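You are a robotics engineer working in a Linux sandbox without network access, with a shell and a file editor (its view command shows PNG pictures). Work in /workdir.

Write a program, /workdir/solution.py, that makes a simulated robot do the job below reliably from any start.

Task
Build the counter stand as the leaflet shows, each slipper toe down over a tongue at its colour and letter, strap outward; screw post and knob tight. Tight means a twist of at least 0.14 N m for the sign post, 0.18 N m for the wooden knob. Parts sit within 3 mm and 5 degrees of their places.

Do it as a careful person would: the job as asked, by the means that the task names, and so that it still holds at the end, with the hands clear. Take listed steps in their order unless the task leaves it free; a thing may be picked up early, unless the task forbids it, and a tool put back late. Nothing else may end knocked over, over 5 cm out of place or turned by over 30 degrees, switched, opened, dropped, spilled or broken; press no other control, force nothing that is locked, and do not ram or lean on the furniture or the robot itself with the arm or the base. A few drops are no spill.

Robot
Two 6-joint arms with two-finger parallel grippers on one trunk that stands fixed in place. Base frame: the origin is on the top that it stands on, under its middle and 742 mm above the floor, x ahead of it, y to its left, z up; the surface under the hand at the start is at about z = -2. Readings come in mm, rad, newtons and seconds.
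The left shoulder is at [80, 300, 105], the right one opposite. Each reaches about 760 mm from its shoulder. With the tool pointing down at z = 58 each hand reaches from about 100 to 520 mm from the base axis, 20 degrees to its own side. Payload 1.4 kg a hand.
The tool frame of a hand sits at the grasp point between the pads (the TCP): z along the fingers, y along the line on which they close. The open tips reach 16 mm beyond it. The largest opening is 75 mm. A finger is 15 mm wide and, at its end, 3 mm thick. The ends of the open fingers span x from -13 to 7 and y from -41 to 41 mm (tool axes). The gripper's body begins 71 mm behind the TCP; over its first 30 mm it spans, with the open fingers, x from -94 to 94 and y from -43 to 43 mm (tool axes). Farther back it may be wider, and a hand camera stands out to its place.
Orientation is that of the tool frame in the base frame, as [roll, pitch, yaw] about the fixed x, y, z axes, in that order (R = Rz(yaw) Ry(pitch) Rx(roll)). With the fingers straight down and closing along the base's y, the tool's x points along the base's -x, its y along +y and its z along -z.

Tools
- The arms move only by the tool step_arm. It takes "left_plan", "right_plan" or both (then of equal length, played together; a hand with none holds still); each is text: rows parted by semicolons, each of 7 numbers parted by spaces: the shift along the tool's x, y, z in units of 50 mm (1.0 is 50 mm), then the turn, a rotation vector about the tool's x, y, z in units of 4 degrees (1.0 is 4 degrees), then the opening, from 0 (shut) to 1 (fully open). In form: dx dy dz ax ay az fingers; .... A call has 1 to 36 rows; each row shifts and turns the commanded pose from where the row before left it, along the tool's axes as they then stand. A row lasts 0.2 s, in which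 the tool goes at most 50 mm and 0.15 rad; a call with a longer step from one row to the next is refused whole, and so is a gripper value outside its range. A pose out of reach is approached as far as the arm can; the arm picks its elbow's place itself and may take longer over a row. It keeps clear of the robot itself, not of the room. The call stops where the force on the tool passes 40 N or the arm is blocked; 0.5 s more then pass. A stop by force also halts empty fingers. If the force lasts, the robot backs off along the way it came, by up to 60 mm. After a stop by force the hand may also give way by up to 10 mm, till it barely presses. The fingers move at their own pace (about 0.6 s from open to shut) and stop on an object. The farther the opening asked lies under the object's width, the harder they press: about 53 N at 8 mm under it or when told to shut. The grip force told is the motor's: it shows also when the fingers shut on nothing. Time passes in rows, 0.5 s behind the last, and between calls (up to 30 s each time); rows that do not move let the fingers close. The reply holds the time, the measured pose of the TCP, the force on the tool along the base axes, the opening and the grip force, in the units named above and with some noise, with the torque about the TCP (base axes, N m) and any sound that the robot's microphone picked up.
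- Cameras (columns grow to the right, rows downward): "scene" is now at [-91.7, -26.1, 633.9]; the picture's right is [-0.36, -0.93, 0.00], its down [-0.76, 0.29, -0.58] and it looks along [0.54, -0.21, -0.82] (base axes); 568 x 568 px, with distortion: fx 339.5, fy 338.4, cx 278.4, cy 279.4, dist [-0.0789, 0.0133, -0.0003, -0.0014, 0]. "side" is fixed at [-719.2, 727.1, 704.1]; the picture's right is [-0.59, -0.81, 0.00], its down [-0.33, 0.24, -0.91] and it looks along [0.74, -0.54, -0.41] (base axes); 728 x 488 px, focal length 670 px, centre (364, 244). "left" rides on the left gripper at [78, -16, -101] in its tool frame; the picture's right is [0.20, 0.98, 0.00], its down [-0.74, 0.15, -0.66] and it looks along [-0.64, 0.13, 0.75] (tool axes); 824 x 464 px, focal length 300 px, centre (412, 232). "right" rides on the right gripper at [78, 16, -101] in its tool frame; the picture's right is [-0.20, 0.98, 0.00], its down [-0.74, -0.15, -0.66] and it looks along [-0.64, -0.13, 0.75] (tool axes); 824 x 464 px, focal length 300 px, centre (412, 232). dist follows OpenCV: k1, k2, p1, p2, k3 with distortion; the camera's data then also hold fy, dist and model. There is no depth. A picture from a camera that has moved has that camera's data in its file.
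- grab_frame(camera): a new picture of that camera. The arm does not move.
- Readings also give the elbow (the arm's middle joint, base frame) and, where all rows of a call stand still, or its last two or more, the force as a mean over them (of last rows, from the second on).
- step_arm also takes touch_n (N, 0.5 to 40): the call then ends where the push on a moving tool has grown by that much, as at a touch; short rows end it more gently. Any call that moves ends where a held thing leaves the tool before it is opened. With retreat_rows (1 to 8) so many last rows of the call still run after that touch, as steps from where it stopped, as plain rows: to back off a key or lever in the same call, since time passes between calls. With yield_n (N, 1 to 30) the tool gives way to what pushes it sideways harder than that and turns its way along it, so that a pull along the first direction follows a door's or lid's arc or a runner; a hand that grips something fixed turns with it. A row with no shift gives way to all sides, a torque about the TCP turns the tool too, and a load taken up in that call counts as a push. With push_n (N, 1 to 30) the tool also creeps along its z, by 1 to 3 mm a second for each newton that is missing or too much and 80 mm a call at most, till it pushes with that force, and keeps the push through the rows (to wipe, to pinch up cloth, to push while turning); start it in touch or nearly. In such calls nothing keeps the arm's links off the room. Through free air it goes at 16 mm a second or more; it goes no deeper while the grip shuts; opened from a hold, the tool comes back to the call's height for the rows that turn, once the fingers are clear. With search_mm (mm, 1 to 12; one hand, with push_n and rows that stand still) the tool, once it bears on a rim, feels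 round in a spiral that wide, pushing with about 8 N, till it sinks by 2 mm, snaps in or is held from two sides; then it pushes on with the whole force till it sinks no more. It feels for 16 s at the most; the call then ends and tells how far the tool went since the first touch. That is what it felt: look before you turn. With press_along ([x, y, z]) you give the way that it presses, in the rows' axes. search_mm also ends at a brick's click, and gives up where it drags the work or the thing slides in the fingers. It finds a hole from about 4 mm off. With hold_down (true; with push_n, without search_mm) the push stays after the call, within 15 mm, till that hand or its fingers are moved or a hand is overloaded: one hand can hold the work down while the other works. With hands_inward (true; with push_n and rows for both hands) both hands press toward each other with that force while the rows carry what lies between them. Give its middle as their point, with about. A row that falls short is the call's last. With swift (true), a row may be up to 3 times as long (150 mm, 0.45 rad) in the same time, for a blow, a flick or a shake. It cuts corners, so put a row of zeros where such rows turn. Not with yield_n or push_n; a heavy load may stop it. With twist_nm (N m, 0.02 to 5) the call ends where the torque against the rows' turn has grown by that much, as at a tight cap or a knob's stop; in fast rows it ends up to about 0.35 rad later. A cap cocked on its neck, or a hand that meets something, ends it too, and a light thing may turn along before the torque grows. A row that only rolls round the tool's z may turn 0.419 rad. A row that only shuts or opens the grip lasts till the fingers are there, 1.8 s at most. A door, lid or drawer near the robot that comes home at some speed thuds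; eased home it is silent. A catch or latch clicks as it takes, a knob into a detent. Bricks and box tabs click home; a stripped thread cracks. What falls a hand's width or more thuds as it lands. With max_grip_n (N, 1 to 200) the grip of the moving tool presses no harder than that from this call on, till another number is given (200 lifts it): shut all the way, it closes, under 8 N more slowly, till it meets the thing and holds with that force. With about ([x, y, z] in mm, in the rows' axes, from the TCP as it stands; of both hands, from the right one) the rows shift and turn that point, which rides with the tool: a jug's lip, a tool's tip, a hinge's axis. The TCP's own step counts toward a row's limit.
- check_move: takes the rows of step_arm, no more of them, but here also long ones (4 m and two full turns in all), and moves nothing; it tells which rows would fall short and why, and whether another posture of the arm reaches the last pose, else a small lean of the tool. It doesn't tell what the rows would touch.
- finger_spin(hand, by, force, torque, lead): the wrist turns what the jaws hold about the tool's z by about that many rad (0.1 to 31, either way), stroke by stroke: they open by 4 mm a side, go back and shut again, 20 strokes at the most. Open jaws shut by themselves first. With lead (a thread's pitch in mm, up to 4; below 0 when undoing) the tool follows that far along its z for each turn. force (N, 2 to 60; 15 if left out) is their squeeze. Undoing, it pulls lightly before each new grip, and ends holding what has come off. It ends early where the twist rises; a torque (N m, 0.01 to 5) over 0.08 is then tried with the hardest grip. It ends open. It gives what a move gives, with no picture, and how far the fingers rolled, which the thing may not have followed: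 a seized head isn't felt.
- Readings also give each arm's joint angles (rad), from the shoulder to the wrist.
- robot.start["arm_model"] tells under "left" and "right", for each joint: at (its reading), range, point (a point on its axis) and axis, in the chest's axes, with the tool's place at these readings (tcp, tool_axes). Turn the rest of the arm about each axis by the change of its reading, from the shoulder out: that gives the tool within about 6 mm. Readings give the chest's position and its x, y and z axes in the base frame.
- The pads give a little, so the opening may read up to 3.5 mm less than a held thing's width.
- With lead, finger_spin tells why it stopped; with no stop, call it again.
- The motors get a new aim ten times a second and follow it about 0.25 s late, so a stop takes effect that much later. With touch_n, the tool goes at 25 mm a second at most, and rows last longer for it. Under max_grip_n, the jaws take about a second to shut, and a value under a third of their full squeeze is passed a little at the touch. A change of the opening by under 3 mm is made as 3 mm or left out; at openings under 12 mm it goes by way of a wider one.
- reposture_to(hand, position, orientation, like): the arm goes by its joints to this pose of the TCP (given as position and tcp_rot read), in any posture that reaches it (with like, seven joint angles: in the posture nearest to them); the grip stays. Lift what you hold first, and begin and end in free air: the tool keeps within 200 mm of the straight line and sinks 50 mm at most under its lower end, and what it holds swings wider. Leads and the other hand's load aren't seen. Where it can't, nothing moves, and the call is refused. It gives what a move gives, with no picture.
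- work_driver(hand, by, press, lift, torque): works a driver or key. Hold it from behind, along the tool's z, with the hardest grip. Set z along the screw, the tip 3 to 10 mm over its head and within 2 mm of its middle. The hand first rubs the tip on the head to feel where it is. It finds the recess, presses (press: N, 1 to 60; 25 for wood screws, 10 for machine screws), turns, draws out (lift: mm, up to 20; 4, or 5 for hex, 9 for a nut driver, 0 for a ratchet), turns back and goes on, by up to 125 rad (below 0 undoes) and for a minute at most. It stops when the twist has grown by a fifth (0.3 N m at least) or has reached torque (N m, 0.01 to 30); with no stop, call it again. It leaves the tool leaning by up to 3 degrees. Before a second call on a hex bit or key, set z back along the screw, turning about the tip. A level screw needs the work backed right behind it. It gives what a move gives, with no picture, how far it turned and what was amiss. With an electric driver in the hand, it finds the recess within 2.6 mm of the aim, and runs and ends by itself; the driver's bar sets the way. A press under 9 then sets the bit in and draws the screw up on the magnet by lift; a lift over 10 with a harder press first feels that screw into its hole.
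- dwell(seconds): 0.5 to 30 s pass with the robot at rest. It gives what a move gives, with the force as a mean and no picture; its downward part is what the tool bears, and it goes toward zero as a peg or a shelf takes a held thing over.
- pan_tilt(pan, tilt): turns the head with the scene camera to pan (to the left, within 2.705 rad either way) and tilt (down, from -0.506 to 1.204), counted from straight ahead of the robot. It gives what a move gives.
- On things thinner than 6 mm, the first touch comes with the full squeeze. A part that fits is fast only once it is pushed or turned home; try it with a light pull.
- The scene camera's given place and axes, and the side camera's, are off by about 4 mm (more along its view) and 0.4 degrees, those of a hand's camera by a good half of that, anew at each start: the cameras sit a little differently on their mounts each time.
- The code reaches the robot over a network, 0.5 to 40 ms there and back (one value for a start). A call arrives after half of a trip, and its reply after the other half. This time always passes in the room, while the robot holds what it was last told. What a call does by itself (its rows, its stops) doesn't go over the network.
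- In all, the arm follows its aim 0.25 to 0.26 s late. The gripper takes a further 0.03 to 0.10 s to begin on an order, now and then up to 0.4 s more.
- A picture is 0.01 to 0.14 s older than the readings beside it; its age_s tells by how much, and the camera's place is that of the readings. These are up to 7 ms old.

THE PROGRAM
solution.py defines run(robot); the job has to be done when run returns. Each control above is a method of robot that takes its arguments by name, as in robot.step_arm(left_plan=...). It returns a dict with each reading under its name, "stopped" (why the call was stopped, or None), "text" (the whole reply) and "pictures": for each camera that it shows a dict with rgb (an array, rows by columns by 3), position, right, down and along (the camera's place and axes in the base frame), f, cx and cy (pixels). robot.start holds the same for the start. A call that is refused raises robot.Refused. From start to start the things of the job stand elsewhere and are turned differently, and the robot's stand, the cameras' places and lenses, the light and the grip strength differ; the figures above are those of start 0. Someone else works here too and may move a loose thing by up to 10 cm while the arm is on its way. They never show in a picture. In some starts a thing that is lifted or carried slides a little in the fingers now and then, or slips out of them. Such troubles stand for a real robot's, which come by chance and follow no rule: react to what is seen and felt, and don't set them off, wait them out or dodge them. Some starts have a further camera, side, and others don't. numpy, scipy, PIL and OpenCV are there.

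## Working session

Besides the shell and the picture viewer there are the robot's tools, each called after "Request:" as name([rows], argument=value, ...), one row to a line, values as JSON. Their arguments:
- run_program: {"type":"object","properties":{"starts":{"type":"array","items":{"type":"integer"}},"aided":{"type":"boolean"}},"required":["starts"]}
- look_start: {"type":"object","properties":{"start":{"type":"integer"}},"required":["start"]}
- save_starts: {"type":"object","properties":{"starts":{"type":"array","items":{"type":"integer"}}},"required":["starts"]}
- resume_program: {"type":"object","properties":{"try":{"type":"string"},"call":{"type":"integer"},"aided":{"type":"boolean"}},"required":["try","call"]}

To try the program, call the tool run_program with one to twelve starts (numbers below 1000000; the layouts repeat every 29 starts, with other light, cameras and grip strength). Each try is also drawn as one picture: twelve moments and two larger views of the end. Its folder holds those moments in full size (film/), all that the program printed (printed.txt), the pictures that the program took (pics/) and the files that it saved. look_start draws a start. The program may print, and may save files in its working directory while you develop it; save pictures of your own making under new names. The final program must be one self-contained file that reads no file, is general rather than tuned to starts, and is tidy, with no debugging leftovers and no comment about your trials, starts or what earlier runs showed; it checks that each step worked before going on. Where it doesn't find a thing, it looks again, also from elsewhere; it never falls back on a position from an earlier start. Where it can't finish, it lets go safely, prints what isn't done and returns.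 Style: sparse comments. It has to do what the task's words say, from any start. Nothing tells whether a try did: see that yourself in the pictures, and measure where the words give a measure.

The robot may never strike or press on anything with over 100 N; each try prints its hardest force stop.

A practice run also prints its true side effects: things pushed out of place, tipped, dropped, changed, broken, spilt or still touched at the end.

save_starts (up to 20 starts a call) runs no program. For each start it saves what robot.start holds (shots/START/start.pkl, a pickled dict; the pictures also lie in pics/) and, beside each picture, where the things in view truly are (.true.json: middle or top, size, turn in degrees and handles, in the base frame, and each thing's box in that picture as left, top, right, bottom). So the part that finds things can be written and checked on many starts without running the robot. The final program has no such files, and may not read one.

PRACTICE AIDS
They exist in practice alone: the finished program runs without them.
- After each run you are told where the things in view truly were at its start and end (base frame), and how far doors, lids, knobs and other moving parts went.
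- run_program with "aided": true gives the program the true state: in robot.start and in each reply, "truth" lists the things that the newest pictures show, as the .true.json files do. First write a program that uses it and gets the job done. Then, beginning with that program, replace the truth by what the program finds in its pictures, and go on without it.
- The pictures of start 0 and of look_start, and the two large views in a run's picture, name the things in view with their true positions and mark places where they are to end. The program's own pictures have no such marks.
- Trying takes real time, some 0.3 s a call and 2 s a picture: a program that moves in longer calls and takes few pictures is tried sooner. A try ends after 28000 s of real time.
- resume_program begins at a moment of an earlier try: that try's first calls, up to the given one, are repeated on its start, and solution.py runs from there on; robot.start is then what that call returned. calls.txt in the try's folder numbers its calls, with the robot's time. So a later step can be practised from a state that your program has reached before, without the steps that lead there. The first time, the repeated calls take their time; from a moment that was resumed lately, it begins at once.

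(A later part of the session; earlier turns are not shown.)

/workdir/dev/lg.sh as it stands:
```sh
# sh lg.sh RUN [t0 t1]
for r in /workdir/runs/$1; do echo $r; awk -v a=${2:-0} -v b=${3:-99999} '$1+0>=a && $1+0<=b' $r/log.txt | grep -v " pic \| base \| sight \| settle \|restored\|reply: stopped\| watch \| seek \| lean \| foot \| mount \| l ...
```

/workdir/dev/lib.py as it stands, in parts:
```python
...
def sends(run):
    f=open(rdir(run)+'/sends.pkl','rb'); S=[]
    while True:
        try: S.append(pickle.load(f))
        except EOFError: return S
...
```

Request:
run_program(starts=[4,5,10,15,20,22], aided=true)

```text
start 4: the program ran to its end; ended at 747 s after 425 calls; force stops 0; side effects: none; picture: runs/027_start4/film.png
truly, at the start (base frame, mm): stand base middle [360.0, -126.0, 13.0], turned -92.0 degrees; small orange right-foot slipper middle [369.0, -488.0, 17.0], turned -166.0 degrees; small orange left-foot slipper middle [479.0, 260.0, 17.0], turned -179.0 degrees; small purple right-foot slipper middle [260.0, 289.0, 17.0], turned -146.0 degrees; small purple left-foot slipper middle [550.0, -400.0, 17.0], turned -45.0 degrees; small teal right-foot slipper middle [199.0, -435.0, 17.0], turned -92.0 degrees; small teal left-foot slipper middle [387.0, 245.0, 17.0], turned 176.0 degrees; wooden tongue middle [265.0, 78.0, 59.0], turned -87.0 degrees; wooden tongue middle [299.0, 80.0, 59.0], turned -87.0 degrees; wooden tongue middle [339.0, 82.0, 59.0], turned -87.0 degrees; wooden tongue middle [385.0, 84.0, 59.0], turned -87.0 degrees; wooden tongue middle [425.0, 86.0, 59.0], turned -87.0 degrees; wooden tongue middle [459.0, 88.0, 59.0], turned -87.0 degrees; stand sign middle [162.0, -142.0, 18.0], turned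 -37.0 degrees; sign post middle [593.0, -221.0, 132.0], turned -122.0 degrees; wooden knob middle [390.0, -292.0, 7.0], turned 161.0 degrees
truly, at the end (base frame, mm): stand base middle [360.0, -126.0, 13.0], turned -92.0 degrees; small orange right-foot slipper middle [301.0, -72.0, 102.0], turned 63.0 degrees; small orange left-foot slipper middle [479.0, 260.0, 17.0], turned -179.0 degrees; small purple right-foot slipper middle [260.0, 289.0, 17.0], turned -146.0 degrees; small purple left-foot slipper middle [550.0, -400.0, 17.0], turned -45.0 degrees; small teal right-foot slipper middle [199.0, -435.0, 17.0], turned -92.0 degrees; small teal left-foot slipper middle [387.0, 245.0, 17.0], turned 176.0 degrees; wooden tongue middle [363.0, -44.0, 60.0], turned 178.0 degrees; wooden tongue middle [357.0, -208.0, 60.0], turned 179.0 degrees; wooden tongue middle [430.0, -169.0, 60.0], turned -122.0 degrees; wooden tongue middle [432.0, -87.0, 60.0], turned -62.0 degrees; wooden tongue middle [293.0, -81.0, 61.0], turned -121.0 degrees; wooden tongue middle [288.0, -164.0, 60.0], turned -62.0 degrees; stand sign middle [162.0, -142.0, 18.0], turned -37.0 degrees; sign post middle [593.0, -221.0, 132.0], turned -122.0 degrees; wooden knob middle [390.0, -292.0, 7.0], turned 161.0 degrees
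CRASH lution.py", line 2716, in run
    reason = job.attempt(step, a)
  File "solution.py", line 2596, in attempt
    self.recover()
    ~~~~~~~~~~~~^^
  File "solution.py", line 2582, in recover
    if thing.home is not None and np.hypot(*(last - thing.home)[:2, 3]) < 15:
                                             ~~~~~^~~~~~~~~~~~
TypeError: unsupported operand type(s) for -: 'NoneType' and 'float'

start 5: the program ran to its end; ended at 857 s after 472 calls; force stops 0; side effects: none; picture: runs/027_start5/film.png
truly, at the start (base frame, mm): stand base middle [519.0, 129.0, 11.0], turned -4.0 degrees; small orange right-foot slipper middle [320.0, -96.0, 15.0], turned -31.0 degrees; small orange left-foot slipper middle [503.0, 521.0, 15.0], turned 179.0 degrees; small purple right-foot slipper middle [265.0, 555.0, 15.0], turned -100.0 degrees; small purple left-foot slipper middle [517.0, -215.0, 15.0], turned -145.0 degrees; small teal right-foot slipper middle [93.0, -139.0, 15.0], turned 95.0 degrees; small teal left-foot slipper middle [408.0, 570.0, 15.0], turned -10.0 degrees; wooden tongue middle [195.0, 422.0, 57.0], turned -107.0 degrees; wooden tongue middle [228.0, 412.0, 57.0], turned -107.0 degrees; wooden tongue middle [266.0, 400.0, 57.0], turned -107.0 degrees; wooden tongue middle [310.0, 386.0, 57.0], turned -107.0 degrees; wooden tongue middle [348.0, 374.0, 57.0], turned -107.0 degrees; wooden tongue middle [381.0, 364.0, 57.0], turned -107.0 degrees; stand sign middle [284.0, 48.0, 16.0], turned 166.0 degrees; sign post middle [496.0, -67.0, 130.0], turned -87.0 degrees; wooden knob middle [128.0, 112.0, 5.0], turned 62.0 degrees
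truly, at the end (base frame, mm): stand base middle [519.0, 129.0, 11.0], turned -4.0 degrees; small orange right-foot slipper middle [459.0, 58.0, 98.0], turned 147.0 degrees; small orange left-foot slipper middle [568.0, 54.0, 99.0], turned -154.0 degrees; small purple right-foot slipper middle [592.0, 134.0, 100.0], turned -96.0 degrees; small purple left-foot slipper middle [517.0, -215.0, 15.0], turned -145.0 degrees; small teal right-foot slipper middle [93.0, -139.0, 15.0], turned 95.0 degrees; small teal left-foot slipper middle [408.0, 570.0, 15.0], turned -10.0 degrees; wooden tongue middle [557.0, 55.0, 59.0], turned -154.0 degrees; wooden tongue middle [483.0, 203.0, 58.0], turned -155.0 degrees; wooden tongue middle [598.0, 125.0, 58.0], turned -94.0 degrees; wooden tongue middle [565.0, 197.0, 58.0], turned 146.0 degrees; wooden tongue middle [437.0, 135.0, 58.0], turned -94.0 degrees; wooden tongue middle [471.0, 61.0, 58.0], turned 146.0 degrees; stand sign middle [284.0, 48.0, 16.0], turned 166.0 degrees; sign post middle [496.0, -67.0, 130.0], turned -87.0 degrees; wooden knob middle [128.0, 112.0, 5.0], turned 62.0 degrees
STOP the slipper at purple R the purple slipper 2 is not in the hand as expected

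start 10: the program ran to its end; ended at 770 s after 436 calls; force stops 0; side effects: none; picture: runs/027_start10/film.png
truly, at the start (base frame, mm): stand base middle [551.0, -207.0, 18.0], turned 7.0 degrees; small orange right-foot slipper middle [373.0, -504.0, 22.0], turned 16.0 degrees; small orange left-foot slipper middle [445.0, 118.0, 22.0], turned -178.0 degrees; small purple right-foot slipper middle [183.0, 143.0, 22.0], turned 13.0 degrees; small purple left-foot slipper middle [608.0, -578.0, 22.0], turned 98.0 degrees; small teal right-foot slipper middle [170.0, -653.0, 22.0], turned 46.0 degrees; small teal left-foot slipper middle [324.0, 134.0, 22.0], turned -173.0 degrees; wooden tongue middle [173.0, -116.0, 64.0], turned -74.0 degrees; wooden tongue middle [205.0, -107.0, 64.0], turned -74.0 degrees; wooden tongue middle [244.0, -95.0, 64.0], turned -74.0 degrees; wooden tongue middle [288.0, -82.0, 64.0], turned -74.0 degrees; wooden tongue middle [326.0, -71.0, 64.0], turned -74.0 degrees; wooden tongue middle [359.0, -61.0, 64.0], turned -74.0 degrees; stand sign middle [253.0, -234.0, 23.0], turned -140.0 degrees; sign post middle [579.0, -414.0, 137.0], turned -73.0 degrees; wooden knob middle [277.0, -340.0, 12.0], turned 154.0 degrees
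truly, at the end (base frame, mm): stand base middle [551.0, -207.0, 18.0], turned 7.0 degrees; small orange right-foot slipper middle [507.0, -291.0, 104.0], turned 159.0 degrees; small orange left-foot slipper middle [614.0, -270.0, 106.0], turned -143.0 degrees; small purple right-foot slipper middle [623.0, -189.0, 108.0], turned -82.0 degrees; small purple left-foot slipper middle [608.0, -578.0, 22.0], turned 98.0 degrees; small teal right-foot slipper middle [170.0, -653.0, 22.0], turned 46.0 degrees; small teal left-foot slipper middle [324.0, 134.0, 22.0], turned -173.0 degrees; wooden tongue middle [630.0, -196.0, 65.0], turned -83.0 degrees; wooden tongue middle [518.0, -285.0, 65.0], turned 157.0 degrees; wooden tongue middle [603.0, -272.0, 66.0], turned -143.0 degrees; wooden tongue middle [584.0, -132.0, 65.0], turned -23.0 degrees; wooden tongue middle [502.0, -142.0, 65.0], turned -143.0 degrees; wooden tongue middle [470.0, -217.0, 65.0], turned -83.0 degrees; stand sign middle [253.0, -234.0, 23.0], turned -140.0 degrees; sign post middle [579.0, -414.0, 137.0], turned -73.0 degrees; wooden knob middle [277.0, -340.0, 12.0], turned 154.0 degrees
STOP the slipper at purple R the purple slipper 1 is not in the hand as expected

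start 15: the program ran to its end; ended at 923 s after 515 calls; force stops 0; side effects: none; picture: runs/027_start15/film.png
truly, at the start (base frame, mm): stand base middle [522.0, 144.0, 18.0], turned 179.0 degrees; small orange right-foot slipper middle [352.0, -215.0, 22.0], turned 18.0 degrees; small orange left-foot slipper middle [414.0, 535.0, 22.0], turned 177.0 degrees; small purple right-foot slipper middle [79.0, 501.0, 22.0], turned 110.0 degrees; small purple left-foot slipper middle [623.0, -190.0, 22.0], turned -173.0 degrees; small teal right-foot slipper middle [157.0, -82.0, 22.0], turned -164.0 degrees; small teal left-foot slipper middle [290.0, 516.0, 22.0], turned 174.0 degrees; wooden tongue middle [189.0, 361.0, 64.0], turned -96.0 degrees; wooden tongue middle [223.0, 357.0, 64.0], turned -96.0 degrees; wooden tongue middle [263.0, 353.0, 64.0], turned -96.0 degrees; wooden tongue middle [308.0, 348.0, 64.0], turned -96.0 degrees; wooden tongue middle [348.0, 343.0, 64.0], turned -96.0 degrees; wooden tongue middle [382.0, 339.0, 64.0], turned -96.0 degrees; stand sign middle [305.0, 84.0, 23.0], turned -65.0 degrees; sign post middle [444.0, -57.0, 138.0], turned -73.0 degrees; wooden knob middle [252.0, 199.0, 12.0], turned -147.0 degrees
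truly, at the end (base frame, mm): stand base middle [522.0, 144.0, 18.0], turned 179.0 degrees; small orange right-foot slipper middle [579.0, 214.0, 105.0], turned -30.0 degrees; small orange left-foot slipper middle [469.0, 224.0, 104.0], turned 28.0 degrees; small purple right-foot slipper middle [436.0, 158.0, 105.0], turned 89.0 degrees; small purple left-foot slipper middle [487.0, 59.0, 104.0], turned 148.0 degrees; small teal right-foot slipper middle [157.0, -82.0, 22.0], turned -164.0 degrees; small teal left-foot slipper middle [290.0, 516.0, 22.0], turned 174.0 degrees; wooden tongue middle [480.0, 218.0, 65.0], turned -151.0 degrees; wooden tongue middle [563.0, 73.0, 65.0], turned -150.0 degrees; wooden tongue middle [568.0, 215.0, 66.0], turned 149.0 degrees; wooden tongue middle [604.0, 144.0, 65.0], turned 89.0 degrees; wooden tongue middle [443.0, 148.0, 66.0], turned -90.0 degrees; wooden tongue middle [483.0, 72.0, 66.0], turned 150.0 degrees; stand sign middle [305.0, 84.0, 23.0], turned -65.0 degrees; sign post middle [444.0, -57.0, 138.0], turned -73.0 degrees; wooden knob middle [252.0, 199.0, 12.0], turned -147.0 degrees
STOP the slipper at purple R the purple slipper 2 is not in the hand as expected

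start 20: the program ran to its end; ended at 655 s after 373 calls; force stops 0; side effects: none; picture: runs/027_start20/film.png
truly, at the start (base frame, mm): stand base middle [279.0, -208.0, 15.0], turned -16.0 degrees; small orange right-foot slipper middle [297.0, -601.0, 19.0], turned -7.0 degrees; small orange left-foot slipper middle [471.0, 128.0, 19.0], turned 167.0 degrees; small purple right-foot slipper middle [230.0, 144.0, 19.0], turned 169.0 degrees; small purple left-foot slipper middle [467.0, -647.0, 19.0], turned 141.0 degrees; small teal right-foot slipper middle [55.0, -567.0, 19.0], turned 63.0 degrees; small teal left-foot slipper middle [338.0, 140.0, 19.0], turned -169.0 degrees; wooden tongue middle [286.0, 1.0, 62.0], turned -99.0 degrees; wooden tongue middle [319.0, -4.0, 62.0], turned -99.0 degrees; wooden tongue middle [359.0, -10.0, 62.0], turned -99.0 degrees; wooden tongue middle [404.0, -17.0, 62.0], turned -99.0 degrees; wooden tongue middle [444.0, -23.0, 62.0], turned -99.0 degrees; wooden tongue middle [477.0, -29.0, 62.0], turned -99.0 degrees; stand sign middle [557.0, -250.0, 20.0], turned 111.0 degrees; sign post middle [486.0, -448.0, 135.0], turned -121.0 degrees; wooden knob middle [140.0, -423.0, 9.0], turned 16.0 degrees
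truly, at the end (base frame, mm): stand base middle [279.0, -208.0, 15.0], turned -16.0 degrees; small orange right-foot slipper middle [297.0, -601.0, 19.0], turned -7.0 degrees; small orange left-foot slipper middle [286.0, -285.0, 105.0], turned -164.0 degrees; small purple right-foot slipper middle [230.0, 144.0, 19.0], turned 169.0 degrees; small purple left-foot slipper middle [467.0, -647.0, 19.0], turned 141.0 degrees; small teal right-foot slipper middle [55.0, -567.0, 19.0], turned 63.0 degrees; small teal left-foot slipper middle [338.0, 140.0, 19.0], turned -169.0 degrees; wooden tongue middle [338.0, -151.0, 63.0], turned -46.0 degrees; wooden tongue middle [296.0, -285.0, 63.0], turned -166.0 degrees; wooden tongue middle [358.0, -231.0, 63.0], turned -106.0 degrees; wooden tongue middle [260.0, -128.0, 63.0], turned -167.0 degrees; wooden tongue middle [201.0, -184.0, 63.0], turned -107.0 degrees; wooden tongue middle [220.0, -264.0, 63.0], turned -47.0 degrees; stand sign middle [632.0, -293.0, 5.0], turned -144.0 degrees; sign post middle [486.0, -448.0, 135.0], turned -121.0 degrees; wooden knob middle [140.0, -423.0, 9.0], turned 16.0 degrees
STOP the slipper at orange L the orange slipper 2 is not in the hand as expected

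start 22: the program ran to its end; ended at 684 s after 393 calls; force stops 0; side effects: none; picture: runs/027_start22/film.png
truly, at the start (base frame, mm): stand base middle [303.0, 133.0, 19.0], turned -82.0 degrees; small orange right-foot slipper middle [349.0, -294.0, 23.0], turned 3.0 degrees; small orange left-foot slipper middle [384.0, 479.0, 23.0], turned -169.0 degrees; small purple right-foot slipper middle [114.0, 534.0, 23.0], turned -118.0 degrees; small purple left-foot slipper middle [573.0, -242.0, 23.0], turned 60.0 degrees; small teal right-foot slipper middle [166.0, -164.0, 23.0], turned -23.0 degrees; small teal left-foot slipper middle [263.0, 482.0, 23.0], turned -178.0 degrees; wooden tongue middle [162.0, 318.0, 65.0], turned -84.0 degrees; wooden tongue middle [196.0, 322.0, 65.0], turned -84.0 degrees; wooden tongue middle [236.0, 327.0, 65.0], turned -84.0 degrees; wooden tongue middle [281.0, 332.0, 65.0], turned -84.0 degrees; wooden tongue middle [321.0, 336.0, 65.0], turned -84.0 degrees; wooden tongue middle [355.0, 340.0, 65.0], turned -84.0 degrees; stand sign middle [518.0, 148.0, 24.0], turned 24.0 degrees; sign post middle [547.0, 1.0, 139.0], turned -117.0 degrees; wooden knob middle [344.0, -145.0, 13.0], turned -27.0 degrees
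truly, at the end (base frame, mm): stand base middle [303.0, 133.0, 19.0], turned -82.0 degrees; small orange right-foot slipper middle [227.0, 153.0, 108.0], turned 64.0 degrees; small orange left-foot slipper middle [239.0, 65.0, 105.0], turned 129.0 degrees; small purple right-foot slipper middle [114.0, 534.0, 23.0], turned -118.0 degrees; small purple left-foot slipper middle [573.0, -242.0, 23.0], turned 60.0 degrees; small teal right-foot slipper middle [166.0, -164.0, 23.0], turned -23.0 degrees; small teal left-foot slipper middle [263.0, 482.0, 23.0], turned -178.0 degrees; wooden tongue middle [240.0, 78.0, 67.0], turned -52.0 degrees; wooden tongue middle [229.0, 162.0, 67.0], turned -112.0 degrees; wooden tongue middle [379.0, 102.0, 66.0], turned -111.0 degrees; wooden tongue middle [367.0, 183.0, 66.0], turned -51.0 degrees; wooden tongue middle [292.0, 212.0, 66.0], turned -172.0 degrees; wooden tongue middle [315.0, 52.0, 66.0], turned -171.0 degrees; stand sign middle [518.0, 148.0, 24.0], turned 24.0 degrees; sign post middle [547.0, 1.0, 139.0], turned -117.0 degrees; wooden knob middle [344.0, -145.0, 13.0], turned -27.0 degrees
STOP the slipper at orange R the orange slipper 1 is not in the hand as expected
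```

```bash
cd /workdir/dev; sh lg.sh 027_start22 630 690 | cut -c1-130 | head -24; sh lg.sh 027_start4 490 620 | cut -c1-130 | head -14; grep -h "MOVED\|TROUBLE\|DESYNC" ../runs/027_start20/log.txt | head -8 | cut -c1-120; python3 -c "
from lib import *
import re
for r in ('027_start22','027_start20','027_start4'):
  S=sends(r); i=[k for k,s in enumerate(S) if not len(s['aims']) and not s['o'] and 40<s['gap']<56][-1]
  print([(s['n'],s['arm'][0],len(s['aims']),round(s['gap'],1),float(re.search(s['arm']+r'_finger_force: (\S+)',s['text'])[1])) for s in S[i-6:i+6] if s['arm']==S[i]['arm']])
"
```

```text
/workdir/runs/027_start22
 632.0 SLID orange slipper 1 [-12.0 0.0 28.0] -0.06 -0.33
 632.0 CHECKPOINT 371 
 632.0 TROUBLE the orange slipper 1 is not in the hand as expected
 632.0 CHECKPOINT 371 
 632.0 TROUBLE no room to put the orange slipper 1 down
 632.0 PASS orange slipper 1 to right 160 [0.4 22.0 10.0] [0.00 0.17 0.98] 64.00 9.28 11.01
 650.6 SLID orange slipper 1 [4.0 -16.0 -2.0] -0.20 -0.23
 650.6 CHECKPOINT 379 
 650.6 TROUBLE the orange slipper 1 is not in the hand as expected
 650.6 CHECKPOINT 379 
 650.6 TROUBLE no room to put the orange slipper 1 down
 650.6 PASS orange slipper 1 to right 219 [0.4 42.0 10.0] [0.00 -0.64 0.77] 64.00 10.06 11.42
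 670.3 SLID orange slipper 1 [0.00 0.00 0.00] -0.13 -0.13
 670.3 CHECKPOINT 387 
 670.3 TROUBLE the orange slipper 1 is not in the hand as expected
 675.5 TRUE small orange right-foot slipper 4 [78.0 9.9 81.0] yaw -4.00 tilt 84
 675.5 TRUE small orange left-foot slipper 5 [92.3 14.2 78.0] yaw 1.00 tilt 94
 682.9 END
 683.9 TRUE small orange right-foot slipper 4 [78.0 9.9 81.0] yaw -4.00 tilt 84
 683.9 TRUE small orange left-foot slipper 5 [92.3 14.2 78.0] yaw 1.00 tilt 94
 683.9 TRUE wooden tongue 5 [83.5 4.6 40.0] yaw 0.00 tilt 4
 683.9 TRUE wooden tongue 4 [79.5 0.8 40.0] yaw 0.00 tilt 3
 683.9 TRUE wooden tongue 1 [82.1 -0.3 39.0] yaw 1.00 tilt 0
/workdir/runs/027_start4
 492.9 slot 0 [-1.5 0.3 -18.5]
 498.3 MOUNTED tongue 6 [-0.21 0.07 0.58 -0.10 0.16 -0.30]
 499.7 TRUE wooden tongue 3 [82.1 -0.1 39.0] yaw 0.00 tilt 0
 499.7 TRUE wooden tongue 0 [82.1 -0.1 39.0] yaw 1.00 tilt 0
 499.7 TRUE wooden tongue 1 [82.1 0.6 39.0] yaw 0.00 tilt 0
 499.7 TRUE wooden tongue 2 [81.9 0.6 39.0] yaw 0.00 tilt 0
 499.7 TRUE wooden tongue 4 [84.1 -0.5 39.0] yaw 0.00 tilt 3
 499.7 TRUE wooden tongue 5 [81.4 -0.2 39.0] yaw 0.00 tilt 0
 499.7 CHECKPOINT 287 making room round the stand cpu 40
 499.7 CHECKPOINT 287 the slipper at orange R cpu 41
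 502.0 TAKE orange slipper 1 right grasp 204 [0.4 42.0 18.9] [0.00 0.50 -0.87] 64.00 cost 3.55 0.00
 516.4 closed 52.40 64.00 6.80 [1.3 0.2 0.4] [0.9 1.1 0.6 0.2 0.4 -0.5]
 545.2 SLID orange slipper 1 [-10.0 16.0 -96.0] 0.21 -0.21
 397.6 DESYNC right [10.3 -4.8 30.6 -5.7 4.8 12.2] 5.16 0.02
 422.6 MOVED rack [117.3 -24.1 0.4]
 518.9 TROUBLE the sign slipped out of the fingers
 535.4 DESYNC left [-28.4 -19.6 5.5 -1.3 17.4 -24.1] 5.79 0.02
 598.8 TROUBLE the orange slipper 2 is not in the hand as expected
 612.4 TROUBLE the orange slipper 2 is not in the hand as expected
 612.4 TROUBLE no room to put the orange slipper 2 down
 629.9 TROUBLE the orange slipper 2 is not in the hand as expected
[(352, 'l', 0, 40.6, 11.4), (357, 'l', 27, 40.6, 11.5), (362, 'l', 0, 44.7, 0.0), (363, 'l', 3, 44.7, 0.0), (367, 'l', 18, 44.7, 0.1), (375, 'l', 10, 44.7, 0.1)]
[(332, 'l', 0, 39.6, 12.2), (339, 'l', 20, 39.9, 10.9), (344, 'l', 0, 45.0, 0.0), (345, 'l', 5, 45.0, 0.0), (349, 'l', 18, 45.0, 0.1), (357, 'l', 13, 45.0, 0.1)]
[(296, 'r', 0, 52.4, 6.8), (297, 'r', 0, 50.3, 8.8), (298, 'r', 5, 50.3, 9.0), (303, 'r', 45, 50.3, 9.5), (308, 'r', 0, 53.4, 0.1), (309, 'r', 4, 53.4, 0.0), (316, 'r', 50, 53.4, 0.1), (323, 'r', 39, 53.4, 0.0)]
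```

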